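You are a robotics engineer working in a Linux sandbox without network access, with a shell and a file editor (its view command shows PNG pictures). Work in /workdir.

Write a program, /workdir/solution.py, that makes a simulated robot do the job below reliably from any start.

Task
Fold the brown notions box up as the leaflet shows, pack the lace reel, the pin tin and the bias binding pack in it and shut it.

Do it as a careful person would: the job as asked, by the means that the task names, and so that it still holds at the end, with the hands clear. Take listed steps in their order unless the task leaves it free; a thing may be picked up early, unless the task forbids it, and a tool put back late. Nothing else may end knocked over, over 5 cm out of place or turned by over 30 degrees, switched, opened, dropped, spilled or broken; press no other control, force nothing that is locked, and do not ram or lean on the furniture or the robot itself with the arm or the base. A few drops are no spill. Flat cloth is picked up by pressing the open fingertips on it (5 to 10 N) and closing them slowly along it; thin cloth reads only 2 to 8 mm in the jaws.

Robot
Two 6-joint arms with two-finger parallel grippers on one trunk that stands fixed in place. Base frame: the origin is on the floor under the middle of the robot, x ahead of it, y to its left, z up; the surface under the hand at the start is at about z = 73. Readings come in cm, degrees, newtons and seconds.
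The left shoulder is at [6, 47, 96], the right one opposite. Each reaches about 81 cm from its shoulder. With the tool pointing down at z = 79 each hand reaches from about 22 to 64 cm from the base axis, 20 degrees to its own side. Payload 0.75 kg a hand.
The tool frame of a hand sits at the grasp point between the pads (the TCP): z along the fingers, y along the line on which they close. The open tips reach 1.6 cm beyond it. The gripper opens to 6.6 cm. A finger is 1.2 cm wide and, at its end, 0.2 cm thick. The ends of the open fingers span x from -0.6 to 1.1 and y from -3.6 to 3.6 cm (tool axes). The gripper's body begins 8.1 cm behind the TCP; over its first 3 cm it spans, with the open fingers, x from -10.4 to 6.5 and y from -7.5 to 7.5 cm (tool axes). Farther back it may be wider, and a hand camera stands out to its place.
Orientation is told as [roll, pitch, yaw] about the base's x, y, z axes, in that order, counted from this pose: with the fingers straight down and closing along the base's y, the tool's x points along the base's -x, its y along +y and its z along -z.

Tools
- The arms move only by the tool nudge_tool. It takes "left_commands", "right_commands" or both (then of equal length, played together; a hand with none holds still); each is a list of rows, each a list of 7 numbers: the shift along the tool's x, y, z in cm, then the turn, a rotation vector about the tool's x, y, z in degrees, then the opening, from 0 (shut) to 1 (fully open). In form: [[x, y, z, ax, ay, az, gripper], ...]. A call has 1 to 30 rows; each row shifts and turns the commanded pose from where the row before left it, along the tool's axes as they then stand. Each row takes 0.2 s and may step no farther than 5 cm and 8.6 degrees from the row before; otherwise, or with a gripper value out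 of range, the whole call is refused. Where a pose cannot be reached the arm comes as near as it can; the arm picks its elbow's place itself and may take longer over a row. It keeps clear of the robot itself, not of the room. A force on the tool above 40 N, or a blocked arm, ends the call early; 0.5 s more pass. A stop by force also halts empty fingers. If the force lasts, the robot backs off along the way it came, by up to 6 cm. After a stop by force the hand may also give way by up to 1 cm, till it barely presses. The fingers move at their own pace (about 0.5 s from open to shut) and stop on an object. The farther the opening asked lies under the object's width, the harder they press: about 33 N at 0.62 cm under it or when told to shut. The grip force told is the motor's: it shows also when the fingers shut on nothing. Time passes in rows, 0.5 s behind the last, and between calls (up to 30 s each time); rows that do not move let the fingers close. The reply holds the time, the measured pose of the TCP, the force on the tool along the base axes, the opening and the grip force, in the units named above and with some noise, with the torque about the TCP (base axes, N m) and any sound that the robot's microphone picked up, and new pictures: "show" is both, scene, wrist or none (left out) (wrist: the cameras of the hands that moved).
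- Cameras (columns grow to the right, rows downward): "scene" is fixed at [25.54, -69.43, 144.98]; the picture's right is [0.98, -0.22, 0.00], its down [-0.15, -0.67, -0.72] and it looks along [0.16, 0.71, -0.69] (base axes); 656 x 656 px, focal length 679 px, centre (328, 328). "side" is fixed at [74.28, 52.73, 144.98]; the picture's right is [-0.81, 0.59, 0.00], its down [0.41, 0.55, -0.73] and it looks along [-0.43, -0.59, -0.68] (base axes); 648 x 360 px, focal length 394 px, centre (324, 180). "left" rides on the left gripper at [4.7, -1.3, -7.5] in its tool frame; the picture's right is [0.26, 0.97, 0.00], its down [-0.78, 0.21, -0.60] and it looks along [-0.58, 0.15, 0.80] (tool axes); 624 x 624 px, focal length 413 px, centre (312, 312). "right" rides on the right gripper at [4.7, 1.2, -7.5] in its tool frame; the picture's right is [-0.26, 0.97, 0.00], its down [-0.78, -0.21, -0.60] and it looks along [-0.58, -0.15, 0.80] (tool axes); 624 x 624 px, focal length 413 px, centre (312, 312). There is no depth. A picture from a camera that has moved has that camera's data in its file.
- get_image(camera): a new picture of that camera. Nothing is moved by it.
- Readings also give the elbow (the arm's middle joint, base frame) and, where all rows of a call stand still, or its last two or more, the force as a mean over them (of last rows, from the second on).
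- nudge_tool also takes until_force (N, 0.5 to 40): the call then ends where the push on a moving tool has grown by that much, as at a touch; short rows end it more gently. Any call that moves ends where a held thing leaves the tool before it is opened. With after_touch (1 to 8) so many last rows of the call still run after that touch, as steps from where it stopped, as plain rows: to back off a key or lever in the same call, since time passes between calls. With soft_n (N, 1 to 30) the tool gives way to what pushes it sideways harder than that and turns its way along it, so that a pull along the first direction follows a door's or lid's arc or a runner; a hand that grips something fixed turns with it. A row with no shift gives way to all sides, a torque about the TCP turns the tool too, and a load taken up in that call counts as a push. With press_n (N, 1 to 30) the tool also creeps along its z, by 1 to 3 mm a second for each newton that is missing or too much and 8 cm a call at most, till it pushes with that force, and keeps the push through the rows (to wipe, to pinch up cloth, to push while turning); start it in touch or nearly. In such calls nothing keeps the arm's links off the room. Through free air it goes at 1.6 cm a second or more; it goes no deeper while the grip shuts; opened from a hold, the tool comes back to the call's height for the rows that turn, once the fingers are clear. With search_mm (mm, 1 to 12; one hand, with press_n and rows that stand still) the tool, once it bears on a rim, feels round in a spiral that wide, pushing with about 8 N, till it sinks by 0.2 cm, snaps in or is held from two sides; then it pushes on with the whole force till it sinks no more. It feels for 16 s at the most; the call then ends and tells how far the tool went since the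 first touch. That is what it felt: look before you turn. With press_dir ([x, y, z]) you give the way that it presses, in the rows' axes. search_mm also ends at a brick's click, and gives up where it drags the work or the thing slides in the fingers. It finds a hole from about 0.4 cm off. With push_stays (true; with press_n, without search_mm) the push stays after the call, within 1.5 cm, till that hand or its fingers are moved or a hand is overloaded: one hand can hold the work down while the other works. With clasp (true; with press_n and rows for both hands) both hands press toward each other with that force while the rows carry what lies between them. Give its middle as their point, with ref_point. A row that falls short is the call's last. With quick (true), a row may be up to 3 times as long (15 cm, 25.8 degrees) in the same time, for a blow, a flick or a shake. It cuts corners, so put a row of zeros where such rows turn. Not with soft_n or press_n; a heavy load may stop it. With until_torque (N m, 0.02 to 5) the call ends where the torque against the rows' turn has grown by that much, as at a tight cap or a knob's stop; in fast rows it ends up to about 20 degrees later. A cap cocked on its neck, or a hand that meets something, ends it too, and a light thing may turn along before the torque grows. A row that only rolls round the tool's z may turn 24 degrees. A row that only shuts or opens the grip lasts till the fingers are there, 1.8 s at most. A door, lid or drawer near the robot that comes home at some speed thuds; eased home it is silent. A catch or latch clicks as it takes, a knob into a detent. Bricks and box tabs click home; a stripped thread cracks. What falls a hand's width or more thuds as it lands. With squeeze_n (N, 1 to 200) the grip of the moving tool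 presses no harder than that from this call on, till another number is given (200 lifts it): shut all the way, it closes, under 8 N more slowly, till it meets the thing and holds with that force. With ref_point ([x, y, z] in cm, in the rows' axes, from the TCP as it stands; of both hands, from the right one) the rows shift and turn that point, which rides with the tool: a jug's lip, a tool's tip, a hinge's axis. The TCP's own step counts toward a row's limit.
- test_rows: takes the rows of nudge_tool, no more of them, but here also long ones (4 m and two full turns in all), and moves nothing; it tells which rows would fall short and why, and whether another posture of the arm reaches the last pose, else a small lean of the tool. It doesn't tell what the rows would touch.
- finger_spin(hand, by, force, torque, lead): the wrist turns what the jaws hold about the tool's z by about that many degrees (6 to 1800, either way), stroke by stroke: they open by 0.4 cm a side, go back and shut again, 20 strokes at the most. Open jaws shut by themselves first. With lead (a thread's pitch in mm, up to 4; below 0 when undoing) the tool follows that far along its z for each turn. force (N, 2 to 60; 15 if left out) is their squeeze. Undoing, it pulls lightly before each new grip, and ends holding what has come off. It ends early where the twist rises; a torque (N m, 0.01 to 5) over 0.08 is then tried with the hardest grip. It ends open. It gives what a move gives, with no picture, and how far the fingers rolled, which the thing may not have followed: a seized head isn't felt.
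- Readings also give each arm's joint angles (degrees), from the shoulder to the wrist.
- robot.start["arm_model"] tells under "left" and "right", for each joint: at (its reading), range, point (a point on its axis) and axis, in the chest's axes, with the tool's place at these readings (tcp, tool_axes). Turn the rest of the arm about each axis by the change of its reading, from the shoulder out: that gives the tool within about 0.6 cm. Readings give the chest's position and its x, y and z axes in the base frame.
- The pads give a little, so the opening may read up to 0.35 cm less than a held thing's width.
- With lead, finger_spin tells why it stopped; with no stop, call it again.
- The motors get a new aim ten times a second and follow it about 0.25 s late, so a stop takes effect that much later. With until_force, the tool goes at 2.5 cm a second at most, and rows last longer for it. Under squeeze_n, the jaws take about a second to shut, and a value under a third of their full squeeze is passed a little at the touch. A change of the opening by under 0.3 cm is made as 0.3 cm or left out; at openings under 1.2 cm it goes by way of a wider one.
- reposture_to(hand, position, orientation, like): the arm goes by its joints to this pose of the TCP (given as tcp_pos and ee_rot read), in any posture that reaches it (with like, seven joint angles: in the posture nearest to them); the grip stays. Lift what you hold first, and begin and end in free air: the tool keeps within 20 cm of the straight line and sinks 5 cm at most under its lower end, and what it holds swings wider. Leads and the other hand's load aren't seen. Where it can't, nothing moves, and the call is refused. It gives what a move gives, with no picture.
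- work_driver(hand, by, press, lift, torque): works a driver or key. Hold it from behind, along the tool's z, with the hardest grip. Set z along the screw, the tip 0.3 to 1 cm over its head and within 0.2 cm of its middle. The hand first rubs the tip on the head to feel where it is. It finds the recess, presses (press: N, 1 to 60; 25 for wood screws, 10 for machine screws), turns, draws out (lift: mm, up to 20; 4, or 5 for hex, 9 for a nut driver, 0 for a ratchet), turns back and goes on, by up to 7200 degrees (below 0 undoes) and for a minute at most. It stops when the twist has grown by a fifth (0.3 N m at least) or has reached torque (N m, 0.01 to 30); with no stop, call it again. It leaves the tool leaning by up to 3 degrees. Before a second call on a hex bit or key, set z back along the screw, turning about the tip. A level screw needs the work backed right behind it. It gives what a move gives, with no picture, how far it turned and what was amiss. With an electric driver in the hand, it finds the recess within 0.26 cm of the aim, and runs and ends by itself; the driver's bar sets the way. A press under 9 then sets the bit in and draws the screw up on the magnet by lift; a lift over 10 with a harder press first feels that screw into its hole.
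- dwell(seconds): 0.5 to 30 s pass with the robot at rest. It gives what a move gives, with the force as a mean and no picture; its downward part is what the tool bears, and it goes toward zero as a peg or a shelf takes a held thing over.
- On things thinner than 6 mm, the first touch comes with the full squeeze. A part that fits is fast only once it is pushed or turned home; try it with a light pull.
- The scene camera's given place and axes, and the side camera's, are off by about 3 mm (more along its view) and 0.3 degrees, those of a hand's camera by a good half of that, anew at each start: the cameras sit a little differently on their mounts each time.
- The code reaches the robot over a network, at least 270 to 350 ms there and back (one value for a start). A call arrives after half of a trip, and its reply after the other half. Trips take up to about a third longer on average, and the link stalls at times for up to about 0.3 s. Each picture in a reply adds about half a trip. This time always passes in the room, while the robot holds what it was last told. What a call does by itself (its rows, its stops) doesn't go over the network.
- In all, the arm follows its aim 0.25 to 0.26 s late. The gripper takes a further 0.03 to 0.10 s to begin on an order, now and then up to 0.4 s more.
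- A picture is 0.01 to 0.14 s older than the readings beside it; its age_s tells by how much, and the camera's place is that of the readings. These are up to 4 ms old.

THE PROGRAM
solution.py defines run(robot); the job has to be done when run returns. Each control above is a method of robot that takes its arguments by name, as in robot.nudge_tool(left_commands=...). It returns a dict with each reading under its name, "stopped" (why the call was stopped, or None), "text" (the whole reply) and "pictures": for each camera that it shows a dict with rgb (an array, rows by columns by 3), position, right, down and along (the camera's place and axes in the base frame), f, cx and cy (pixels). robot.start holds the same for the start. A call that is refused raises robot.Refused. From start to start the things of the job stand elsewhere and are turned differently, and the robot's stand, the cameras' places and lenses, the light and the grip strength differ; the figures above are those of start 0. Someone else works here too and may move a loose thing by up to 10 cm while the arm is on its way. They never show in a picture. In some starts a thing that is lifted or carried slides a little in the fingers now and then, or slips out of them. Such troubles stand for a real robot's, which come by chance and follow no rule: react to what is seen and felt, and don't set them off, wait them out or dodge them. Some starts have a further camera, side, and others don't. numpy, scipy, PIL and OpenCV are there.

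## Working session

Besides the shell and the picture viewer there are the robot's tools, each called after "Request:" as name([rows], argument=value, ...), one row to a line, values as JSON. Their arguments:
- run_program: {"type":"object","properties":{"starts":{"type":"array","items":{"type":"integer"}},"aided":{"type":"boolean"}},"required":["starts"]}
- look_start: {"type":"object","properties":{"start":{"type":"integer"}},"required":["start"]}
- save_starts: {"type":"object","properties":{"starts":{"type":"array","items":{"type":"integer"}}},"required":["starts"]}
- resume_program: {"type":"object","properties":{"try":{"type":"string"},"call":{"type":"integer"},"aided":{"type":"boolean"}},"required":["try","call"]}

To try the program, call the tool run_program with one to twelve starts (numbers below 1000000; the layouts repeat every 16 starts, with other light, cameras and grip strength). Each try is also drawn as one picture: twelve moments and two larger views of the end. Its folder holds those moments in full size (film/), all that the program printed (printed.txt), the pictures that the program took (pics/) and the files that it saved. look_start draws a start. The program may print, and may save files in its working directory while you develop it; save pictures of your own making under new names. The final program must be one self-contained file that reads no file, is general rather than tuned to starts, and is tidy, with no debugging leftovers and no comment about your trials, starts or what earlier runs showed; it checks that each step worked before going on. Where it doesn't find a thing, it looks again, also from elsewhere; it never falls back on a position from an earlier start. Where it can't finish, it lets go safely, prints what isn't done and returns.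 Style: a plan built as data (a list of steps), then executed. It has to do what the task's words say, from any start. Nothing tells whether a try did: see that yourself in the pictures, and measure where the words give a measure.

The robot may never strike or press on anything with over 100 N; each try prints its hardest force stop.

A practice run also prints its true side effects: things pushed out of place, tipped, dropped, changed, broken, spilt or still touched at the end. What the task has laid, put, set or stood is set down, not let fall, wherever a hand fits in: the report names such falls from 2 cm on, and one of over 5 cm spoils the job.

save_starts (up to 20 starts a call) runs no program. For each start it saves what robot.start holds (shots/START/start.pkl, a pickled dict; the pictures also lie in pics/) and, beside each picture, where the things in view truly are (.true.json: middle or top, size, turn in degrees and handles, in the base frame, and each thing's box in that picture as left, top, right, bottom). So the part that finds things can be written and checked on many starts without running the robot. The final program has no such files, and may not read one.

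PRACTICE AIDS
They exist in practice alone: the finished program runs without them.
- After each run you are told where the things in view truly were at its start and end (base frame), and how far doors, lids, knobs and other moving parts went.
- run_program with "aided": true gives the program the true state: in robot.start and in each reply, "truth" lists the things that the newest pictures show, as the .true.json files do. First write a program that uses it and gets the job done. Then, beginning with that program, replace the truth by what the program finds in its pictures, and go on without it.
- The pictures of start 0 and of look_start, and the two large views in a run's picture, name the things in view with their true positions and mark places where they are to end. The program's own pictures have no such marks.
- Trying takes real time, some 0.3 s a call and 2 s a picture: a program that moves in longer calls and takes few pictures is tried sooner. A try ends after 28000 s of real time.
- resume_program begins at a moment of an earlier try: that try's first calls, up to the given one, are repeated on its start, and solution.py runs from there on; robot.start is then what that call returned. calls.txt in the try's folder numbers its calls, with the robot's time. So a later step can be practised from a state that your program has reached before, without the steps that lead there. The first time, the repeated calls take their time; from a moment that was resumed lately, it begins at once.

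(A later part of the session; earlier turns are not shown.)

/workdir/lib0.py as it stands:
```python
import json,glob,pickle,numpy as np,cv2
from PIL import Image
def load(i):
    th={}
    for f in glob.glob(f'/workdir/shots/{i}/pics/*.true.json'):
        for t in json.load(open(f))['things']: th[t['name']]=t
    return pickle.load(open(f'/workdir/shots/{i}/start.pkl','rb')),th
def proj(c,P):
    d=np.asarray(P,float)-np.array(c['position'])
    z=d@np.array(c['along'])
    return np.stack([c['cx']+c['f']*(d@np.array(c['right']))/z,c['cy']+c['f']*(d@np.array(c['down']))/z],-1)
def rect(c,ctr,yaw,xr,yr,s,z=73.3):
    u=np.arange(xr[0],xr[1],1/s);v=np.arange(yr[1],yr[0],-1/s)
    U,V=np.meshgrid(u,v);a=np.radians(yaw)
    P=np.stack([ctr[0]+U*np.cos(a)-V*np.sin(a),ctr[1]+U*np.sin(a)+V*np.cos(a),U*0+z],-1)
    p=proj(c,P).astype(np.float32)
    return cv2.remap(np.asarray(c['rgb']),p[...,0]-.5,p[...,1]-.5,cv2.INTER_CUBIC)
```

Request:
resume_program(try="102_start5", call=324, aided=true)

```text
start 5: the program ran to its end; ended at 925 s after 100 calls; force stops 0; side effects: none; picture: runs/104_start5/film.png
truly, at the start (base frame, cm): brown notions box middle [43.2, -3.2, 73.1], turned -21.0 degrees; lace reel middle [71.1, 22.8, 73.9], turned 151.0 degrees; brown notions box inside top [43.3, -3.0, 73.3], turned -21.0 degrees; pin tin middle [35.5, -29.9, 73.9], turned 60.0 degrees; bias binding pack middle [41.3, 30.1, 73.8], turned -95.0 degrees; brown notions box inner wall middle [37.9, -17.0, 73.1], turned to 0.0 degrees (shut 90.0, open 0.0); brown notions box left front ear middle [29.5, -8.1, 73.1], turned to -0.0 degrees (shut 90.0, open 0.0); brown notions box wall top middle [38.9, -14.5, 73.1], turned to -0.0 degrees (shut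 90.0, open 0.0); brown notions box front wall middle [39.9, -11.9, 73.1], turned to -0.0 degrees (shut 90.0, open 0.0); brown notions box left side middle [32.9, 0.8, 73.1], turned to 0.0 degrees (shut 90.0, open 0.0); brown notions box left back ear middle [36.2, 9.4, 73.1], turned to 0.0 degrees (shut 90.0, open 0.0); brown notions box left lid wing middle [40.5, 17.6, 73.1], turned to 0.0 degrees (shut 90.0, open 0.0); brown notions box right front ear middle [50.1, -16.0, 73.1], turned to -0.0 degrees (shut 90.0, open 0.0); brown notions box right side middle [53.6, -7.2, 73.1], turned to 0.0 degrees (shut 90.0, open 0.0); brown notions box lid middle [49.7, 13.7, 73.1], turned to -0.0 degrees (shut 90.0, open 0.0); brown notions box back wall middle [46.6, 5.5, 73.1], turned to -0.0 degrees (shut 90.0, open 0.0)
truly, at the end (base frame, cm): brown notions box middle [37.8, -6.9, 73.1], turned 0.0 degrees; lace reel middle [59.9, 29.1, 73.9], turned 153.0 degrees; brown notions box inside top [37.8, -6.7, 73.3], turned 0.0 degrees; pin tin middle [35.9, -36.1, 73.9], turned 80.0 degrees; bias binding pack middle [38.5, 35.0, 73.8], turned -18.0 degrees; brown notions box lid flap middle [37.8, 16.0, 83.4], turned to 47.9 degrees (shut 90.0, open 0.0); brown notions box wall top middle [37.7, -13.5, 78.0], turned to 86.0 degrees (shut 90.0, open 0.0); brown notions box left lid wing middle [29.8, 9.4, 80.2], turned to 94.5 degrees (shut 90.0, open 0.0); brown notions box left front ear middle [32.0, -13.4, 75.6], turned to 89.6 degrees (shut 90.0, open 0.0); brown notions box front wall middle [37.7, -13.8, 75.6], turned to 89.4 degrees (shut 90.0, open 0.0); brown notions box inner wall middle [37.7, -13.1, 75.6], turned to 93.1 degrees (shut 90.0, open 0.0);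 brown notions box lid middle [37.8, 9.9, 78.5], turned to 0.3 degrees (shut 90.0, open 0.0); brown notions box right front ear middle [43.5, -13.5, 75.6], turned to 89.6 degrees (shut 90.0, open 0.0); folded red blouse middle [46.8, 51.5, 75.7], turned -89.0 degrees; brown notions box right lid wing middle [45.9, 9.3, 80.2], turned to 94.8 degrees (shut 90.0, open 0.0); brown notions box left side middle [29.1, -6.8, 75.6], turned to 89.1 degrees (shut 90.0, open 0.0)
truly, parts that move: brown notions box inner wall turns from 90 (shut) to 0 (open) degrees: 0 at the start, 0 to 109.7 on the way, 93.1 at the end; brown notions box left front ear turns from 90 (shut) to 0 (open) degrees: -0 at the start, -16 to 151.7 on the way, 89.6 at the end; brown notions box wall top turns from 90 (shut) to 0 (open) degrees: -0 at the start, -0 to 87.8 on the way, 86 at the end; brown notions box front wall turns from 90 (shut) to 0 (open) degrees: -0 at the start, -0 to 93.5 on the way, 89.4 at the end; brown notions box left side turns from 90 (shut) to 0 (open) degrees: 0 at the start, 0 to 144.9 on the way, 89.1 at the end; brown notions box left back ear turns from 90 (shut) to 0 (open) degrees: 0 at the start, -16.1 to 158.6 on the way, 90.6 at the end; brown notions box left lid wing turns from 90 (shut) to 0 (open) degrees: 0 at the start, 0 to 172 on the way, 94.5 at the end; brown notions box right front ear turns from 90 (shut) to 0 (open) degrees: -0 at the start, -13 to 150.6 on the way, 89.6 at the end
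  328 FW=90.0 WT=70.6 IW=109.6 RF=89.6 38.0 -6.5 73.2  r [ 5.7 -6.9  2.1][ 5.7 -6.   2.1] F=[-10.  -9.   5.] g=27
  333 FW=90.0 WT=70.5 IW=109.6 RF=89.6 38.1 -6.5 73.2  l [-6.  -7.2  6.5][-6.9 -6.1  5.4] F=[-2.  6.  5.] g=0
  335 FW=90.0 WT=70.5 IW=109.6 RF=89.6 38.1 -6.5 73.2  l [-6.5 -6.4  5.4] F=[  5. -14.  -4.] g=1
  337 FW=90.0 WT=70.5 IW=109.6 RF=89.6 38.1 -6.5 73.2  l [-6.4 -6.3  5.5] F=[-1.  4.  2.] g=0
  339 FW=90.0 WT=70.5 IW=109.6 RF=89.6 38.1 -6.5 73.2  l [-6.3 -6.4  5.6] F=[-5. 13.  2.] g=1
  341 FW=90.0 WT=70.4 IW=109.7 RF=89.6 38.2 -6.5 73.2  r [ 6.1 -6.7  2.1][ 6.1 -5.8  2.1] F=[2. 1. 6.] g=12
  343 FW=89.9 WT=72.2 IW=107.9 RF=89.6 38.1 -6.5 73.2  l [-6.2 -6.5  5.3] F=[-4.  9. 18.] g=1
  345 FW=89.8 WT=75.4 IW=104.9 RF=89.6 38.1 -6.5 73.2  l [-6.2 -6.6  5.2] F=[-2.  3. 24.] g=0
   #346 heard: click, click
  347 FW=89.6 WT=81.1 IW=99.4 RF=89.6 38.1 -6.5 73.2  l [-6.2 -6.6  5.1] F=[-3.  7. 32.] g=1
  349 FW=89.7 WT=86.8 IW=92.3 RF=89.6 38.1 -6.5 73.2  r [ 6.1 -7.6  2. ][ 6.1 -5.1  2. ] F=[-1. -1. -1.] g=0
324:lock the tabs #355 t=716 [37.9 -6.2 -0.5] [-0.2  0.3 -1.5] LS=79/89! RS=84/89! LF=81/90! RF=80/90! WT=90/88 IW=89/92
355:set the right back ear squ #362 t=735 [38.2 -6.3  0.6] [ 0.1  0.2 -0.4] RS=88/89 RF=80/90! RB=88/87
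362:set the left back ear squa #367 t=745 [37.5 -6.7 -0.9] [0.1 0.1 0.1] LS=78/89! LF=81/90! LB=96/91!
367:fold the back wall up #381 t=784 [38.  -6.7 -1.1] [-0.   0.1 -1.1] LS=80/89! LF=82/90! RF=82/90! LB=96/91! BW=34/34
381:crease the right wing #388 t=806 [37.9 -6.5 -0.1] [ 0.1  0.2 -1.1] LS=81/89! LF=82/90! RF=82/90! LB=95/91! RW=57
388:crease the right wing #396 t=834 [37.6 -6.3  2. ] [ 0.1  0.3 -1. ] LS=81/89! LF=82/90! RF=82/90! LB=95/91! RB=91/87 RW=94
396:crease the left wing #403 t=859 [ 38.8  -9.  -14.8] [ 0.   0.3 -0.8] LS=85/89! LF=82/90! RF=82/90! LB=95/91! LW=60
403:crease the left wing #411 t=890 [ 39.1  -9.3 -17.4] [ 0.1  0.3 -1.4] LF=82/90! RF=82/90! RB=91/87! LW=95
411:crease the flap #418 t=911 [37.8 -6.5 -0.9] [ 0.   0.4 -0.9] LF=82/90! RF=82/90! RB=91/87! BW=29/28 FL=46/48
The box is folded, packed and shut.
```

View /workdir/runs/104_start5/film.png

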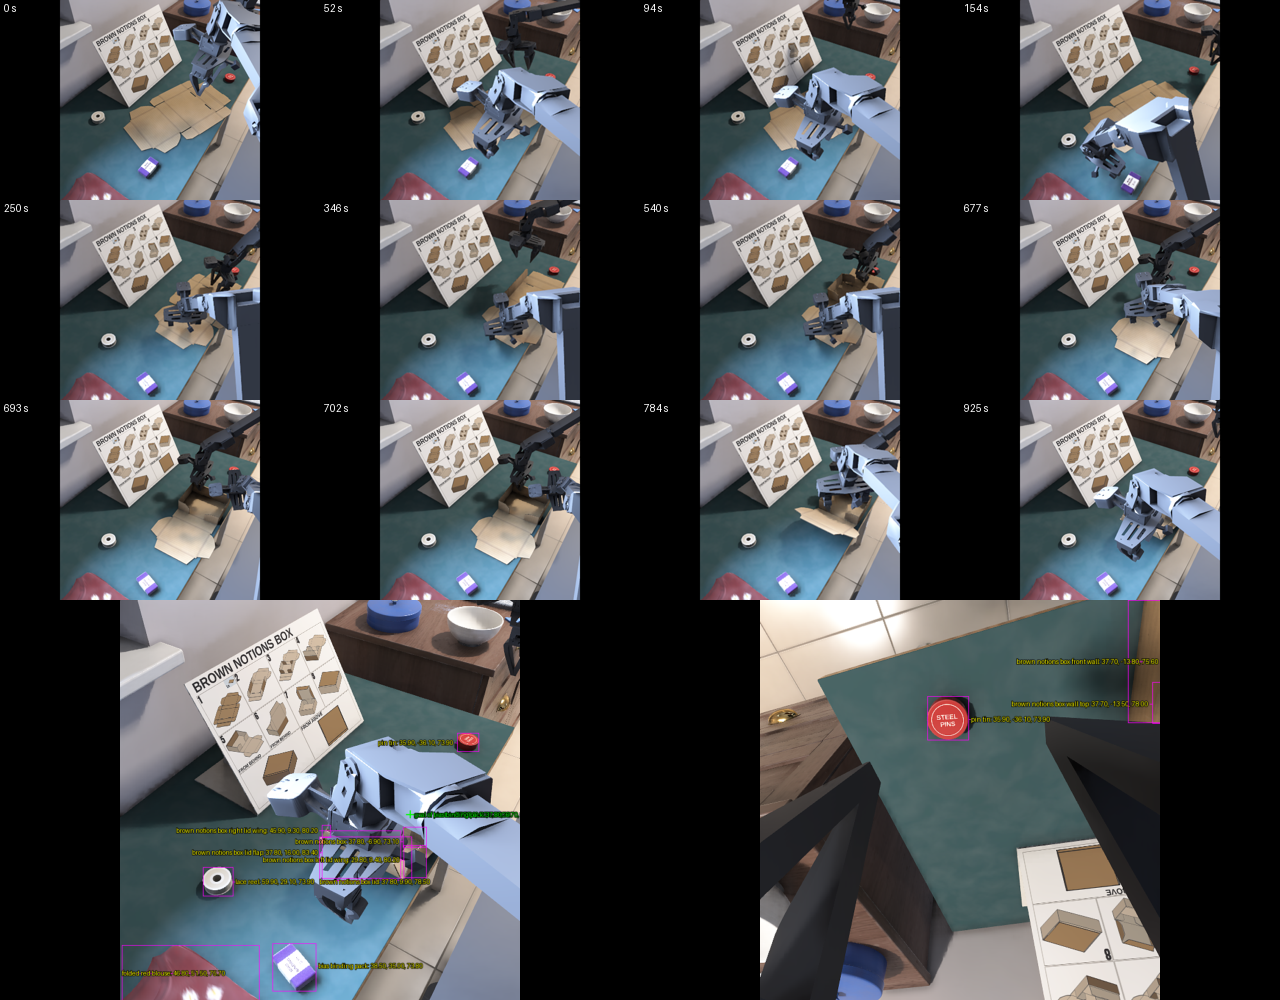

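```bash
cd /workdir; cat src/37_goods.py | head -40; grep -n "" runs/104_start5/trace.txt | tail -48 | cut -c1-190
```

```text
# ---------------------------------------------------------------------------------- seeing the goods

Good = namedtuple("Good", "colour length width height slot")
GOODS = {"lace reel": Good("pale", 5.2, 5.2, 1.8, (-4.6, -1.0)),
         "pin tin": Good("red", 5.0, 5.0, 1.8, (4.6, -1.0)),
         "bias binding pack": Good("purple", 6.8, 4.0, 1.7, (0.0, 3.95))}


def is_round(good):
    return good.length == good.width


def radius(good):
    return good.width / 2 if is_round(good) else np.hypot(good.length, good.width) / 2


def rims(good, places):
    """Points round the foot of a thing for each of many places (x, y, yaw), and their outward normals."""
    if is_round(good):
        normals = np.array([heading(angle) for angle in range(0, 360, 18)])
        points = normals * good.width / 2
    else:
        normals = np.repeat([X, Y, -X, -Y], 5, 0)
        along = np.tile(np.linspace(-0.8, 0.8, 5), 4)[:, None]
        points = (normals + along * np.cross(UP, normals)) * [good.length / 2, good.width / 2, 0]
    turns = Rotation.from_euler("z", places[:, 2:], degrees=True).as_matrix()
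    return (np.einsum("pij,nj->pni", turns, points) + (places * [1, 1, 0] + TABLE * UP)[:, None],
            np.einsum("pij,nj->pni", turns, normals))


def colour_scores(good, view, places):
    """How much each place looks like the thing: its size, its colour, and bare table round it."""
    points, normals = rims(good, places)
    far = ((view.camera().position - points) * normals).sum(-1, keepdims=True) < 0
    outline = points + far * good.height * UP
    middle = outline.mean(1, keepdims=True)
    body = np.concatenate([outline - 0.5 * normals, (outline[:, ::2] + middle) / 2], 1)
    ring, shown = view.sample("table", outline + 0.8 * normals)
33:372 fold the back  l rows=8 pn= tip=[38.47 20.12 82.83] off=[-0.07  0.19 -0.16] rot=[0.4 0.3 0. ] F=[-0. -0. -6.] w=6.6 g=0.0  
34:373 fold the back  r rows=5 pn= tip=[ 37.85 -13.13  73.95] off=[-0.15 -0.02 -0.  ] rot=[-0.1  0.1 -0.1] F=[-7. -8.  4.] w=0.84 g=26.9  
35:374 fold the back  l rows=26 pn= tip=[37.67 25.53 78.59] off=[-0.17  0.12  0.02] rot=[ 0.2 -0.  -0.4] F=[-6.  1.  4.] w=3.0 g=0.0  
36:375 fold the back  r rows=4 pn= tip=[ 38.   -13.46  74.05] off=[-0.   -0.04  0.  ] rot=[-0.2 -0.2  0.5] F=[ 8.  7. -6.] w=0.84 g=26.6  
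37:376 fold the back  l rows=3 pn= tip=[37.7  19.5  78.48] off=[-0.15  0.09 -0.09] rot=[ 0.2  0.1 -0.2] F=[-6.  2.  4.] w=3.0 g=0.1  
38:377 fold the back  l rows=9 pn= tip=[37.75 14.14 86.94] off=[-0.1   0.18 -0.17] rot=[ 0.6 -0.1 -0.1] F=[-1.  2. -7.] w=3.03 g=0.3  
39:377 fold the back  r rows=9 pn= tip=[ 38.04 -13.25  73.96] off=[ 0.04 -0.15  0.01] rot=[-0.   0.  -0.6] F=[-5. -5. 15.] w=0.84 g=26.9  
40:378 fold the back  l rows=30 pn= tip=[37.96 24.69 82.59] off=[ 0.1  -0.03  0.04] rot=[-0.1  0.1  0.1] F=[ 7. -1. -6.] w=3.0 g=0.0  
41:379 fold the back  l rows=5 pn= tip=[37.91 24.88 91.96] off=[ 0.05  0.15 -0.04] rot=[ 0.2 -0.1  0.3] F=[-0.  1. -7.] w=3.0 g=0.0  
42:380 fold the back  l rows=21 pn= tip=[32.16 16.57 96.18] off=[-0.03  0.09  0.09] rot=[-0.   0.1  0. ] F=[ 0.  1. -6.] w=6.6 g=0.0  
43:382 crease the rig r rows=9 pn= tip=[ 38.04 -13.25  73.93] off=[ 0.04 -0.14 -0.02] rot=[-0.3  0.1 -0.3] F=[-3. -4. 23.] w=0.84 g=27.0  
44:383 crease the rig l rows=12 pn= tip=[48.98 19.99 86.36] off=[0.04 0.26 0.05] rot=[0.3 0.  0.1] F=[ 3. -0.  3.] w=4.02 g=0.0  
45:384 crease the rig l rows=26 pn= tip=[45.24 10.22 82.67] off=[ 0.17  0.13 -0.04] rot=[ 0.1 -0.2  0.3] F=[11. -6. -6.] w=0.18 g=26.6  
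46:385 crease the rig l rows=15 pn= tip=[47.7  18.62 88.26] off=[ 0.19  0.24 -0.04] rot=[ 0.1 -0.   0.2] F=[12. -4. -4.] w=2.49 g=0.0  
47:386 crease the rig l rows=3 pn= tip=[47.54 18.71 91.9 ] off=[ 0.04  0.32 -0.1 ] rot=[0.2 0.2 0.2] F=[ 1. -0. -6.] w=2.49 g=0.1  
48:387 crease the rig l rows=11 pn= tip=[32.25 17.31 94.66] off=[-0.01 -0.13  0.11] rot=[-0.3 -0.  -0. ] F=[ 7. -7.  1.] w=6.57 g=0.1  
49:389 crease the rig r rows=11 pn= tip=[ 38.03 -13.11  73.9 ] off=[ 0.03 -0.01 -0.05] rot=[-0.2  0.   0.1] F=[-4. -6. 21.] w=0.84 g=27.3  
50:390 crease the rig l rows=20 pn= tip=[45.81 19.79 86.7 ] off=[-0.02  0.18 -0.  ] rot=[ 0.2  0.1 -0.1] F=[-7.  1.  4.] w=6.57 g=0.0  
51:391 crease the rig l rows=5 pn= tip=[45.72 11.26 81.1 ] off=[-0.11  0.02 -0.12] rot=[0.3 0.  0. ] F=[-8.  3.  5.] w=6.57 g=0.1  
52:392 crease the rig l rows=23 pn= tip=[44.63 12.29 80.76] off=[0.84 0.65 0.16] rot=[0.4 0.9 2. ] F=[3. 1. 0.] w=0.36 g=26.2  
53:393 crease the rig l rows=19 pn= tip=[45.32 19.55 86.99] off=[0.08 0.13 0.  ] rot=[0.1 0.2 0.3] F=[10. -3. -7.] w=6.45 g=0.1  
54:394 crease the rig l rows=3 pn= tip=[45.21 19.64 91.87] off=[-0.03  0.21 -0.13] rot=[0.1 0.4 0. ] F=[-1. -0. -6.] w=6.45 g=0.0  
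55:395 crease the rig l rows=16 pn= tip=[32.25 17.59 94.56] off=[ 0.02 -0.04  0.1 ] rot=[0.  0.2 0.1] F=[ 6. -6.  0.] w=6.45 g=0.0  
56:397 crease the lef r rows=13 pn= tip=[ 37.36 -15.41  73.89] off=[-0.05 -0.01 -0.06] rot=[ 0.2 -0.2  0.3] F=[ 6.  6. 10.] w=0.84 g=27.0  
57:398 crease the lef l rows=17 pn= tip=[34.82 19.19 86.41] off=[ 0.08  0.05 -0.01] rot=[0.3 0.1 0.1] F=[ 2. -1.  3.] w=3.96 g=0.0  
58:399 crease the lef l rows=26 pn= tip=[36.1   9.01 82.7 ] off=[-0.07  0.14 -0.07] rot=[ 0.2 -0.  -0.6] F=[-10.   6.   4.] w=0.18 g=27.3  
59:400 crease the lef l rows=15 pn= tip=[35.91 17.5  88.41] off=[0.11 0.02 0.02] rot=[0.1 0.  0.3] F=[ 8. -5. -4.] w=2.49 g=0.1  
60:401 crease the lef l rows=3 pn= tip=[35.91 17.67 91.96] off=[ 0.1   0.19 -0.03] rot=[ 0.1 -0.1  0.2] F=[ 0. -2. -6.] w=2.49 g=0.1  
61:402 crease the lef l rows=16 pn= tip=[37.14 14.47 94.42] off=[-0.05  0.15 -0.2 ] rot=[0.3 0.3 0.1] F=[-7.  7. -2.] w=6.57 g=0.1  
62:404 crease the lef r rows=11 pn= tip=[ 37.22 -15.68  73.87] off=[-0.18 -0.27 -0.08] rot=[-0.2  0.1 -0.1] F=[-0. -1. 10.] w=0.84 g=26.9  
63:405 crease the lef l rows=26 pn= tip=[37.71 18.17 86.45] off=[ 0.06  0.15 -0.13] rot=[ 0.2 -0.1  0. ] F=[-2.  1.  4.] w=6.57 g=0.1  
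64:406 crease the lef l rows=5 pn= tip=[35.57  9.92 80.96] off=[-0.04  0.06 -0.22] rot=[ 0.3 -0.  -0.2] F=[-5.  2.  4.] w=6.57 g=0.0  
65:407 crease the lef l rows=23 pn= tip=[37.41  9.73 80.47] off=[-0.24 -0.07 -0.04] rot=[ 0.3 -1.  -1.1] F=[-0. -0. -1.] w=0.42 g=18.8  
66:408 crease the lef l rows=19 pn= tip=[38.36 17.85 86.78] off=[ 0.23  0.1  -0.05] rot=[ 0.  -0.3  0.1] F=[ 7. -3. -7.] w=6.45 g=0.2  
67:409 crease the lef l rows=3 pn= tip=[38.21 17.91 91.93] off=[ 0.08  0.16 -0.07] rot=[0.  0.1 0.2] F=[-1.  1. -6.] w=6.45 g=0.1  
68:410 crease the lef l rows=26 pn= tip=[37.05 14.3  94.24] off=[-0.06  0.08 -0.14] rot=[0.1 0.4 0.1] F=[ 1. -1. -5.] w=6.45 g=0.0  
69:412 crease the fla r rows=11 pn= tip=[ 37.86 -13.32  73.84] off=[-0.14 -0.21 -0.11] rot=[-0.4  0.2 -0. ] F=[-5. -5. 13.] w=0.84 g=26.7  
70:413 crease the fla l rows=15 pn= tip=[38.   21.6  86.68] off=[ 0.14  0.15 -0.  ] rot=[ 0.4 -0.   0. ] F=[ 3. -0.  3.] w=3.96 g=0.2  
71:414 crease the fla l rows=22 pn= tip=[37.83 15.87 80.84] off=[-0.03 -0.09  0.1 ] rot=[-0.5  0.2 -0.4] F=[-7.  9.  2.] w=0.21 g=26.4  
72:415 crease the fla l rows=12 pn= tip=[37.91 17.01 88.36] off=[ 0.05  0.2  -0.09] rot=[0.4 0.3 0.1] F=[-0. -0. -6.] w=2.49 g=0.0  
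73:416 crease the fla l rows=3 pn= tip=[37.86 17.   91.85] off=[ 0.01  0.2  -0.15] rot=[0.1 0.3 0.1] F=[-0. -1. -6.] w=2.49 g=0.0  
74:417 crease the fla l rows=8 pn= tip=[32.2  17.6  94.42] off=[0.11 0.07 0.09] rot=[-0.1  0.   0.1] F=[ 7. -8. -0.] w=6.57 g=0.0  
75:419 crease the fla l rows=5 pn= tip=[31.81 18.03 97.13] off=[ 0.06  0.1  -0.16] rot=[ 0.3  0.1 -0.1] F=[ 1.  0. -6.] w=6.57 g=0.0  
76:420 crease the fla r rows=6 pn= tip=[ 37.81 -13.22  76.91] off=[-0.18 -0.1  -0.04] rot=[-0.5  0.3  0.4] F=[ 0.  0. -6.] w=2.34 g=0.0  
77:421 crease the fla r rows=5 pn= tip=[ 37.81 -13.2   87.86] off=[-0.18 -0.08 -0.14] rot=[-0.5  0.2  0.5] F=[ 0. -1. -6.] w=2.34 g=0.0  
78:422 crease the fla l rows=8 pn= tip=[30.11 33.06 97.49] off=[0.11 0.06 0.09] rot=[ 0.  -0.2 -0. ] F=[ 6. -4.  2.] w=6.57 g=0.0  
79:423 crease the fla r rows=2 pn= tip=[ 37.77 -13.2   89.89] off=[-0.23 -0.08 -0.11] rot=[-0.5  0.   0.6] F=[ 1.  1. -6.] w=2.34 g=0.0  
80:424 crease the fla r rows=7 pn= tip=[ 29.96 -32.88  97.52] off=[-0.05  0.12  0.12] rot=[ 0.  -0.2  0.2] F=[8. 4. 1.] w=6.6 g=0.0  
```

```bash
cd /workdir; cat src/30_vision.py; sed -n 40,90p src/37_goods.py
```

```text
# ---------------------------------------------------------------------------------- pictures

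Camera = namedtuple("Camera", "position axes")
Edges = namedtuple("Edges", "index side pixel normal weight")
DIRECTIONS = 16
FINGER_HULL = [(x, y, TIP - depth) for depth, low, high, back in ((0, -0.5, 0.85, 0.3), (6.7, -2.9, 2.9, 3.0))
               for x in (low, high) for y in (-0.1, back)]


class View:
    """A picture with its camera. For a hand camera the pose follows the arm's calibration."""

    def __init__(self, picture, arm=None):
        self.rgb = np.asarray(picture["rgb"])
        self.focal = picture["f"]
        self.centre = np.array([picture["cx"], picture["cy"]]) - 0.5
        axes = np.column_stack([picture["right"], picture["down"], picture["along"]])
        self.given = Camera(np.array(picture["position"], float), Rotation.from_matrix(axes).as_matrix())
        self.arm = arm
        if arm:
            self.joints, self.width = arm.joints(), arm.width
            self.tool = arm.forward(self.joints)

    def mount(self, shift):
        """A hand camera in the tool's frame."""
        position, axes = self.tool
        return Camera(axes.T @ (self.given.position - position) + shift, axes.T @ self.given.axes)

    def camera(self, errors=None):
        if not self.arm:
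            return self.given
        errors = self.arm.errors if errors is None else errors
        position, axes = self.arm.forward(self.joints + errors[:6])
        mount, turned = self.mount(self.arm.camera_shift), axes @ turn(errors[6:])
        return Camera(position + TIP * axes[:, 2] + turned @ (mount.position - TIP * UP), turned @ mount.axes)

    @cached_property
    def fingers(self):
        """The part of the picture that the hand's own fingers cover."""
        mask = np.zeros(self.rgb.shape[:2], np.uint8)
        for side in (-1, 1) if self.arm else ():
            corners = (np.array(FINGER_HULL) + [0, self.width / 2, 0]) * [1, side, 1]
            pixels = self.project(corners, self.mount(self.arm.camera_shift))
            cv2.fillConvexPoly(mask, cv2.convexHull(np.int32(pixels)), 1)
        return cv2.dilate(mask, np.ones((9, 9), np.uint8))

    def project(self, points, camera):
        local = (points - camera.position) @ camera.axes
        return local[..., :2] / np.maximum(local[..., 2:], 0.3) * self.focal + self.centre

    def cells(self, pixels):
        """The rows and columns of pixels."""
        height, width = self.rgb.shape[:2]
        column = np.clip(np.rint(pixels[..., 0]), 0, width - 1).astype(int)
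        row = np.clip(np.rint(pixels[..., 1]), 0, height - 1).astype(int)
        return row, column

    def shows(self, cells):
        """Which cells lie in the picture and clear of the fingers."""
        (row, column), (height, width) = cells, self.rgb.shape[:2]
        return (column > 3) & (row > 3) & (column < width - 4) & (row < height - 4) & (self.fingers[cells] == 0)

    @cached_property
    def colours(self):
        """Masks for the colours of the table, the card and the three goods."""
        r, g, b = np.moveaxis(cv2.GaussianBlur(self.rgb.astype(np.float32), (0, 0), 1.0), 2, 0)
        table = (g - r > 0.06 * (g + r) + 1) & (g > 0.72 * b)
        glare = np.minimum(np.minimum(r, g), b) > 215
        return {"table": table,
                "card": ((r - b > 0.05 * (r + b) + 2) & (g > 0.62 * r) & (g > b)) | (glare & ~table),
                "red": (r > 1.35 * g + 8) & (r > 1.2 * b) & (b > 0.75 * g),
                "purple": (b > 1.2 * g + 6) & (r > 1.03 * g),
                "pale": ~table & (np.minimum(np.minimum(r, g), b) > 0.7 * np.maximum(r, b)) & (r > 85)}

    @cached_property
    def contours(self):
        """Edge pixels with their normals, each once for either sense."""
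        image = cv2.GaussianBlur(np.sqrt(self.rgb.astype(np.float32)) * 16, (0, 0), 1.1)
        dx, dy = cv2.Sobel(image, cv2.CV_32F, 1, 0), cv2.Sobel(image, cv2.CV_32F, 0, 1)
        strongest = np.argmax(dx * dx + dy * dy, 2)[..., None]
        dx, dy = (np.take_along_axis(d, strongest, 2)[..., 0] for d in (dx, dy))
        found = cv2.Canny(dx.astype(np.int16), dy.astype(np.int16), 18, 36, L2gradient=True)
        row, column = np.nonzero(found)
        normal = np.c_[dx[row, column], dy[row, column]]
        normal /= np.linalg.norm(normal, axis=1)[:, None]
        return np.tile(np.c_[column, row], (2, 1)).astype(float), np.vstack([normal, -normal])

    def outlines(self, mask):
        """The edges that have the given mask on their inner side."""
        pixel, normal = self.contours
        keep = mask[self.cells(pixel - 3 * normal)] & self.shows(self.cells(pixel))
        return Outlines(pixel[keep], normal[keep], mask.shape)

    @cached_property
    def card(self):
        return self.outlines(self.colours["card"])

    @cached_property
    def things(self):
        return self.outlines(~self.colours["table"])

    @cached_property
    def dark(self):
        """The edges that are darker on their inner side."""
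        (pixel, normal), light = self.contours, cv2.GaussianBlur(self.rgb, (0, 0), 1.0).max(2).astype(int)
        keep = light[self.cells(pixel - 3 * normal)] + 8 < light[self.cells(pixel + 3 * normal)]
        return Outlines(pixel[keep], normal[keep], light.shape)

    def sample(self, colour, points):
        """Which points in the room show this colour, and which of them are in view at all."""
        cells = self.cells(self.project(points, self.camera()))
        shown = self.shows(cells)
        return self.colours[colour][cells] & shown, shown


class Outlines:
    """Directed edges of a picture, ready to be searched."""

    def __init__(self, pixel, normal, shape):
        self.pixel, self.normal, self.shape = pixel, normal, shape

    @staticmethod
    def direction(normal):
        return atan(normal[..., 1], normal[..., 0]) * DIRECTIONS / 360

    @cached_property
    def distances(self):
        """For each direction, how far every pixel is from an edge that faces this way."""
        maps = []
        for number in range(DIRECTIONS):
            near = np.abs(wrap((self.direction(self.normal) - number) * 360 / DIRECTIONS)) < 22
            blank = np.ones(self.shape, np.uint8)
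            blank[tuple(self.pixel[near].astype(int).T[::-1])] = 0
            maps.append(cv2.distanceTransform(blank, cv2.DIST_L2, 3).clip(0, 250).astype(np.uint8))
        return np.array(maps)

    def distance(self, cells, normal):
        return self.distances[(np.rint(self.direction(normal)).astype(int) % DIRECTIONS, *cells)].astype(np.float32)

    def nearest(self, pixel, normal, gate):
        """The edge pixels that match the given ones, and which of those have a match."""
        if not len(self.pixel) or not len(pixel):
            return pixel, np.zeros(len(pixel), bool)
        scale = 2 * gate
        tree = cKDTree(np.c_[self.pixel, scale * self.normal])
        distance, index = tree.query(np.c_[pixel, scale * normal], distance_upper_bound=1.2 * gate)
        return self.pixel[np.minimum(index, len(self.pixel) - 1)], np.isfinite(distance)


# ---------------------------------------------------------------------------------- seeing the box

def panel_frames(box):
    frames = [box.frame(name) for name in PANELS]
    return np.array([axes for axes, _ in frames]), np.array([origin for _, origin in frames])


def edge_points(box, index, side):
    """Where edge samples are in the room, on the panel's inner (side 1) or outer (side -1) face."""
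    axes, origin = (part[EDGE_PANEL[index]] for part in panel_frames(box))
    return origin + np.einsum("nij,nj->ni", axes, EDGE_POINT[index] + SKIN * side[:, None] * UP)


def hidden(box, points, owner, eye):
    """Which points lie behind another panel, seen from the eye."""
    covered = np.zeros(len(points), bool)
    for number, (name, panel) in enumerate(PANELS.items()):
        axes, origin = box.frame(name)
        start, ends = (eye - origin) @ axes, (points - origin) @ axes
        through = np.nonzero((ends[:, 2] * np.sign(start[2]) < -0.05) & (owner != number) & ~covered)[0]
        hit = start[:2] + (ends[through, :2] - start[:2]) * (start[2] / (start[2] - ends[through, 2:]))
        sides = np.roll(panel.outline, -1, 0) - panel.outline
        offset = hit[:, None] - panel.outline
        covered[through] = (sides[:, 0] * offset[..., 1] - sides[:, 1] * offset[..., 0] > 0).all(1)
    return covered


def box_edges(box, view, camera, crop=True):
    """The edges of the box that a view should show."""
    folded = np.array([abs(angle) > 40 for angle in box.angles.values()])
    index = np.nonzero((EDGE_CREASE == 0) | folded[EDGE_CREASE])[0]
    axes = panel_frames(box)[0][EDGE_PANEL[index]]
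    face, outward = axes[:, :, 2], np.einsum("nij,nj->ni", axes, EDGE_NORMAL[index])
    sight = camera.position - edge_points(box, index, np.zeros(len(index)))
    sight /= np.linalg.norm(sight, axis=1)[:, None]
    facing, free = (sight * face).sum(1), EDGE_CREASE[index] == 0
    side = np.where(facing > 0, 1.0, -1.0)
    rim = free & ((sight * outward).sum(1) > 0.45)
    index, side, face, outward = (np.concatenate([a, b[rim]]) for a, b in (
        (index, index), (side, -side), (face, face), (outward, outward)))
    weight = np.r_[np.where(free & ~rim, 1.0, 0.4), np.ones(rim.sum())]
    points = edge_points(box, index, side)
    pixel = view.project(points, camera)
    tangent = view.project(points + 0.05 * np.cross(face, outward), camera) - pixel
    length = np.linalg.norm(tangent, axis=1) + 1e-9
    away = view.project(points + 0.05 * (outward + 0.3 * side[:, None] * face), camera) - pixel
    away[:len(rim)] = (view.project(points + 0.05 * outward, camera) - pixel)[:len(rim)]
    normal = tangent[:, ::-1] * [1, -1] / length[:, None]
    normal *= np.where((normal * away).sum(1) < 0, -1, 1)[:, None]
    keep = ~hidden(box, points, EDGE_PANEL[index], camera.position)
    if crop:
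        keep &= view.shows(view.cells(pixel)) & (length > 0.06)
    return Edges(index[keep], side[keep], pixel[keep], normal[keep], weight[keep])


def agreement(view, pixel, normal, weight, blur):
    """How well model edges lie on the card's edges in a view: the gain and the weight that counted."""
    cells, inner = view.cells(pixel), view.cells(pixel - 4 * normal)
    counted = weight * view.shows(cells) * (view.colours["card"][inner] | view.colours["table"][inner])
    return (counted * np.exp(-0.5 * (view.card.distance(cells, normal) / blur) ** 2)).sum(-1), counted.sum(-1)


def box_agreement(box, views, names=NAMES, blur=2.5):
    total = np.zeros(2)
    for view in views:
        edges = box_edges(box, view, view.camera())
        chosen = np.isin(EDGE_PANEL[edges.index], [NAMES.index(name) for name in names])
        total += agreement(view, edges.pixel[chosen], edges.normal[chosen], edges.weight[chosen], blur)
    return total


def search_place(box, views, places, blur):
    """The best of many places for the box as it is folded. The blur is in cm."""
    score = np.zeros(len(places))
    for view in views:
        camera = view.camera()
        edges = box_edges(box, view, camera, crop=False)
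        chosen = np.nonzero(edges.weight == 1)[0]
        chosen = chosen[::len(chosen) // 110 + 1]
        index, side = edges.index[chosen], edges.side[chosen]
        home = box.moved((0, 0, 0))
        points = edge_points(home, index, side)
        outward = np.einsum("nij,nj->ni", panel_frames(home)[0][EDGE_PANEL[index]], EDGE_NORMAL[index])
        tangent = np.cross(panel_frames(home)[0][EDGE_PANEL[index], :, 2] * side[:, None], outward)
        scale = view.focal / np.linalg.norm(box.point("floor", 0, 0) - camera.position)
        for yaw in np.unique(places[:, 2]):
            rows = np.nonzero(places[:, 2] == yaw)[0]
            spot = points @ turn(UP * yaw).T + (places[rows] * [1, 1, 0])[:, None]
            pixel = view.project(spot, camera)
            step = view.project(spot + 0.05 * tangent @ turn(UP * yaw).T, camera) - pixel
            normal = step[..., ::-1] * [-1, 1] / (np.linalg.norm(step, axis=-1, keepdims=True) + 1e-9)
            gain, counted = agreement(view, pixel, normal, 1.0, blur * scale)
            score[rows] += gain - 0.4 * counted
    return box.moved(places[np.argmax(score)])


def register(views, state, spread, gates, first=0.0):
    """Fit parameters so that the box's edges meet those of the views.

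    state maps the parameters to the box and the views' cameras; spread says how far from zero each
    is expected to be. The gates are the pixel distances within which edges are paired, round by round.
    """
    values = np.zeros(len(spread)) + first
    for gate in gates:
        box, cameras = state(values)
        pairs = []
        for view, camera in zip(views, cameras):
            edges = box_edges(box, view, camera)
            target, paired = view.card.nearest(edges.pixel, edges.normal, gate)
            pairs.append(Edges(*(part[paired] for part in edges._replace(pixel=target))))

        def misfit(trial):
            box, cameras = state(trial)
            return np.concatenate([
                ((view.project(edge_points(box, pair.index, pair.side), camera) - pair.pixel) * pair.normal).sum(1)
                for view, camera, pair in zip(views, cameras, pairs)])

        error = misfit(values)
        slope = np.array([misfit(values + 0.01 * step) - error for step in np.diag(spread)]).T / 0.01
        weight = np.concatenate([pair.weight for pair in pairs]) / (1 + (3 * error / gate) ** 2) / (1 + gate)
        curvature = slope.T @ (weight[:, None] * slope) + np.eye(len(spread))
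        values -= spread * np.linalg.solve(curvature, slope.T @ (weight * error) + values / spread)
    return values


def search_angle(box, views, name, low, high):
    """The box with the angle of one crease that suits the views best."""
    def score(angle):
        gain, counted = box_agreement(box.bent({name: angle}), views, blur=4.0)
        return gain - 0.4 * counted - 0.02 * abs(angle - box[name])

    return box.bent({name: max(np.arange(low, high + 1, 3.0), key=score)})


def fit_box(box, views, shift=0.5, bend=1.5, loose=(), gates=(14, 10, 7, 5, 4, 3, 3)):
    """Refine the place of the box and its angles; the loose creases may change more than the rest."""
    cameras = [view.camera() for view in views]
    names = [name for name in NAMES[1:] if name in loose or box[name]] if bend else []

    def state(values):
        return Box(box.place + values[:3], box.angles | {
            name: box[name] + value for name, value in zip(names, values[3:])}), cameras

    spread = np.r_[shift, shift, 3 * shift, [8.0 if name in loose else bend for name in names]]
    return state(register(views, state, spread, gates))[0]


def find_blank(views):
    """Search the whole table for the flat blank."""
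    places = grid(np.arange(28, 60, 1.5), np.arange(-30, 30, 1.5), np.arange(-90, 270, 6.0))
    box = search_place(Box((42, 0, 0)), views, places, 1.3)
    return fit_box(box, views, shift=2.0)
    ring, shown = view.sample("table", outline + 0.8 * normals)
    share = {colour: view.sample(colour, body)[0].mean(1) for colour in ("table", "red", "purple", "pale")}
    foreign = sum(share[colour] for colour in ("red", "purple") if colour != good.colour)
    own = np.minimum(share[good.colour] / (0.7 if good.colour == "pale" else 0.25), 1)
    return (ring.sum(1) / np.maximum(shown.sum(1), 15) - share["table"]) * own - 3 * foreign


def edge_scores(good, view, places, blur):
    """How well the rim of the thing's top lies on edges of the view, for each place."""
    points, normals = rims(good, places)
    points, camera = points + good.height * UP, view.camera()
    pixel = view.project(points, camera)
    step = view.project(points + 0.05 * np.cross(UP, normals), camera) - pixel
    cells = view.cells(pixel)
    distance, shown = view.things.distance(cells, step[..., ::-1] * [-1, 1]), view.shows(cells)
    blur = blur * view.focal / np.linalg.norm(points.mean((0, 1)) - camera.position) + 0.7
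    return (np.exp(-0.5 * (distance / blur) ** 2) * shown).sum(1) / np.maximum(shown.sum(1), 14)


def fit_good(good, view, place, reach=1.2):
    """Refine the place of a thing by its edges. Gives the place and how well it fits."""
    for share in (1, 0.3, 0.1):
        shifts = span(reach * share, reach * share / 5.01)
        places = place + grid(shifts, shifts, [0] if is_round(good) else span(24 * share, 5.99 * share))
        scores = edge_scores(good, view, places, max(0.05, 0.15 * reach * share))
        place = places[np.argmax(scores)]
    return place, scores.max()


def spot_good(good, view):
    """Search a view for a thing that lies on the table. Gives its place, or None."""
    spots = grid(np.arange(22, 80, 0.8), np.arange(-62, 62, 0.8), [0])
    seen = view.sample(good.colour, spots + (TABLE + good.height) * UP)[0]
    seen = cv2.dilate(np.uint8(seen).reshape(len(np.unique(spots[:, 0])), -1), np.ones((7, 7), np.uint8))
    spots = spots[seen.ravel() > 0]
    if not len(spots):
        return None
    disc = good._replace(length=good.length * 0.8, width=good.length * 0.8) if not is_round(good) else good
    spots = spots[np.argsort(-colour_scores(disc, view, spots))[:40]]
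    places = (spots[:, None] + grid([0], [0], [0] if is_round(good) else np.arange(0, 180, 12))).reshape(-1, 3)
    scores = colour_scores(good, view, places)
    place, fit = fit_good(good, view, places[np.argmax(scores)])
    return place if scores.max() > 0.65 and fit > 0.45 else None


def bare_table(views, points):
    """Which points of the table top most views show to be bare."""
    bare, shown = np.sum([view.sample("table", points) for view in views], 0)
    return (bare > 0) & (bare >= 0.4 * shown)
```

```bash
cd /workdir; grep -n "def slant" -A6 dev/*.py lib0.py | head -20; grep -n "^def at" -A8 dev/*.py lib0.py | head -24; cat runs/076*/printed.txt | cut -c1-260 | head -40
```

```text
dev/back.py:19:def slant(s,sv,lam,roll=0):
dev/back.py-20-    Q=Rz(s.b.pose[2]); c,sn=cs(lam); z=Q@[0,sv*sn,-c]
dev/back.py-21-    return frame(z,np.cross(UP,Q@[0,sv,0]))@Rz(roll)
dev/back.py-22-def raise_back(s):
dev/back.py-23-    O,e,n=s.b.hinge('FW'); O=O-.15*UP; ax=np.cross(e,UP)
dev/back.py-24-    p,R=wallgrip(s)[:2]
dev/back.py-25-    def tl(t): Q=rv(-ax*t); return (O+Q@(p-O),Q@R,0)
dev/ops.py:10:def at(p,R,w=0,f=0,F=None,g=None,down=-UP,xc=None):
dev/ops.py-11-    r=R@[corner(R,down) if xc is None else xc,f*w/2,1.6]
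dev/ops.py-12-    return (p-r,R,w if g is None else g,np.zeros(6) if F is None else wrench((np.asarray(F,float),r)))
dev/ops.py-13-class Ex(Rob):
dev/ops.py-14-    def __init__(s,robot,st,pose,ang=None,hands=SIDE):
dev/ops.py-15-        Rob.__init__(s,robot,st,np.array(pose,float)); s.b=Box(pose,ang)
dev/ops.py-16-        for h in hands: s.anchor(h)
dev/ops.py-17-    def see(s,cam='scene',tag=''):
dev/ops.py-18-        t=s.look(cam,tag); s.b.pose=np.array(s.box,float)
#7 t=782 r e=[-0.05  0.1   0.15] er=[ 0.6  0.5 -0.2] F=[-2. -2. 23.] w=4.06 g=0.1
#8 t=788 l e=[-0.08  0.15 -0.15] er=[ 0.2 -0.  -0.1] F=[-1.  0. -7.] w=0.0 g=23.1
#9 t=792 l e=[-0.16 -0.06  0.02] er=[ 0.   0.2 -0.3] F=[-6.  5.  6.] w=6.6 g=0.1
   36 [10] [39.4, 4.0, 73.1] 0.0 0 LS=90 RS=90 LB=92 FW=90 WT=94 IW=85 BW=90 LID=36 LW=94 RW=93 FL=48
#11 t=794 l e=[-0.19 -0.04 -0.05] er=[-0.   0.7  0.5] F=[-7. 10. 18.] w=6.53 g=0.1
   61 [12] [39.4, 4.0, 73.1] 0.0 0 LS=90 RS=90 LB=92 FW=90 WT=94 IW=85 BW=91 LID=61 LW=94 RW=93 FL=48
      tip [-8.1   9.77] finger [-0.02 -5.42  5.49] rear [-0.25  6.32  5.22]
#13 t=798 r e=[ 0.18 -0.12 -0.15] er=[-0.3 -0.1 -0.2] F=[ 6.  5. -7.] w=4.03 g=0.0
   released [14] [39.4, 4.0, 73.1] 0.0 0 LS=90 LB=92 RB=92 FW=89 WT=94 IW=85 BW=91 LID=61 LW=94 RW=93 FL=48
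      tip [-8.1   9.77] finger [  0.19 -12.85   6.22] rear [-0.26  6.29  5.23]
#15 t=799 l e=[-0.22 -0.06 -0.04] er=[-0.3  0.4  0.6] F=[-8. 10. 21.] w=6.5 g=0.1
#16 t=805 r e=[-0.14  0.   -0.2 ] er=[-0.3 -0.2  0.2] F=[-6. -8.  1.] w=0.0 g=21.4
#17 t=807 r e=[-0.06  0.06 -0.11] er=[-0.  -0.1  0. ] F=[-9. -9.  1.] w=0.0 g=21.3
   ready [18] [39.4, 3.9, 73.1] 0.0 0 LS=90 RS=90 LB=92 FW=89 WT=94 IW=85 BW=91 LID=64 LW=94 RW=93 FL=48
      tip [-8.32  9.03] finger [-0.06 -9.72  6.92] rear [-0.23  6.31  5.19]
#19 t=810 l e=[-0.17 -0.06 -0.04] er=[-0.   0.4  0.4] F=[-7. 12. 22.] w=6.5 g=0.0
#19 t=810 r e=[-0.18 -0.01 -0.19] er=[-0.3 -0.   0.4] F=[12. 10. -6.] w=0.0 g=21.3
   85 [20] [39.4, 3.9, 73.1] 0.0 0 LS=90 RS=90 LB=92 FW=89 WT=94 IW=85 BW=91 LID=64 LW=94 RW=93 FL=86
      tip [-6.74  7.06] finger [-0.18 -7.46  5.21] rear [-0.21  6.28  5.2 ]
#21 t=812 l e=[-0.18 -0.07 -0.01] er=[-0.2  0.6  0.3] F=[-7. 13. 21.] w=6.53 g=0.1
#21 t=812 r e=[-0.7   0.52 -0.09] er=[-0.2 -0.1  0.9] F=[12. 10. -9.] w=0.0 g=20.8
   108 [22] [39.4, 3.9, 73.1] 0.0 0 LS=90 RS=90 LB=92 FW=89 WT=94 IW=85 BW=91 LID=64 LW=94 RW=93 FL=116
      tip [-4.84  6.29] finger [-0.71 -4.93  5.31] rear [-0.22  6.25  5.21]
#23 t=814 l e=[-0.17 -0.06  0.01] er=[-0.3  0.4  0.4] F=[-8. 13. 20.] w=6.53 g=0.1
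#23 t=814 r e=[-0.57  0.23 -0.42] er=[-0.3  0.3  0.4] F=[ 11.   6. -10.] w=0.0 g=20.9
   in [24] [39.4, 3.9, 73.1] 0.0 0 LS=90 RS=90 LB=92 FW=89 WT=94 IW=85 BW=91 LID=75 LW=94 RW=93 FL=109
      tip [-5.37  4.  ] finger [-0.58 -5.65  4.98] rear [-0.21  6.19  5.11]
    [25] [39.4, 3.9, 73.1] 0.0 0 LS=90 RS=90 LB=92 FW=89 WT=94 IW=85 BW=91 LID=76 LW=94 RW=93 FL=109
#26 t=817 l e=[-0.15 -0.09 -0.01] er=[0.  0.4 0.4] F=[-7.  9. 21.] w=6.58 g=0.1
#26 t=817 r e=[ 0.03  0.02 -0.16] er=[-0.   0.2 -0. ] F=[ 8.  6. -5.] w=0.0 g=21.0
   free [27] [39.4, 3.8, 73.1] 0.0 0 LS=90 RS=90 LB=92 FW=89 WT=94 IW=85 BW=91 LID=78 LW=94 RW=93 FL=98
      tip [-6.1   3.49] finger [ 0.03 -9.81  5.84] rear [-0.19  6.26  5.08]
#28 t=819 l e=[-0.19  0.01  0.02] er=[ 0.1 -0.1  0.5] F=[-7.  9. 21.] w=6.6 g=0.2
   down [29] [39.4, 3.8, 73.1] 0.0 0 LS=90 RS=90 LB=92 FW=89 WT=94 IW=85 BW=90 LID=93 LW=94 RW=93 FL=88
      tip [-6.02  0.25] finger [-0.01 -9.83  5.87] rear [-0.22  6.2   4.95]
#30 t=821 l e=[-0.04 -0.01 -0.11] er=[0.1 0.1 0. ] F=[-1.  1. -5.] w=6.58 g=0.0
   off [31] [39.4, 3.8, 73.1] 0.0 0 LS=90 RS=90 LB=90 FW=89 WT=94 IW=85 BW=87 LID=93 LW=94 RW=93 FL=86
      tip [-6.04  0.8 ] finger [-0.01 -9.83  5.91] rear [-0.04  6.19 10.85]
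    [32] [39.4, 3.8, 73.1] 0.0 0 LS=90 RS=90 LB=90 FW=89 WT=94 IW=85 BW=87 LID=93 LW=94 RW=93 FL=86
```

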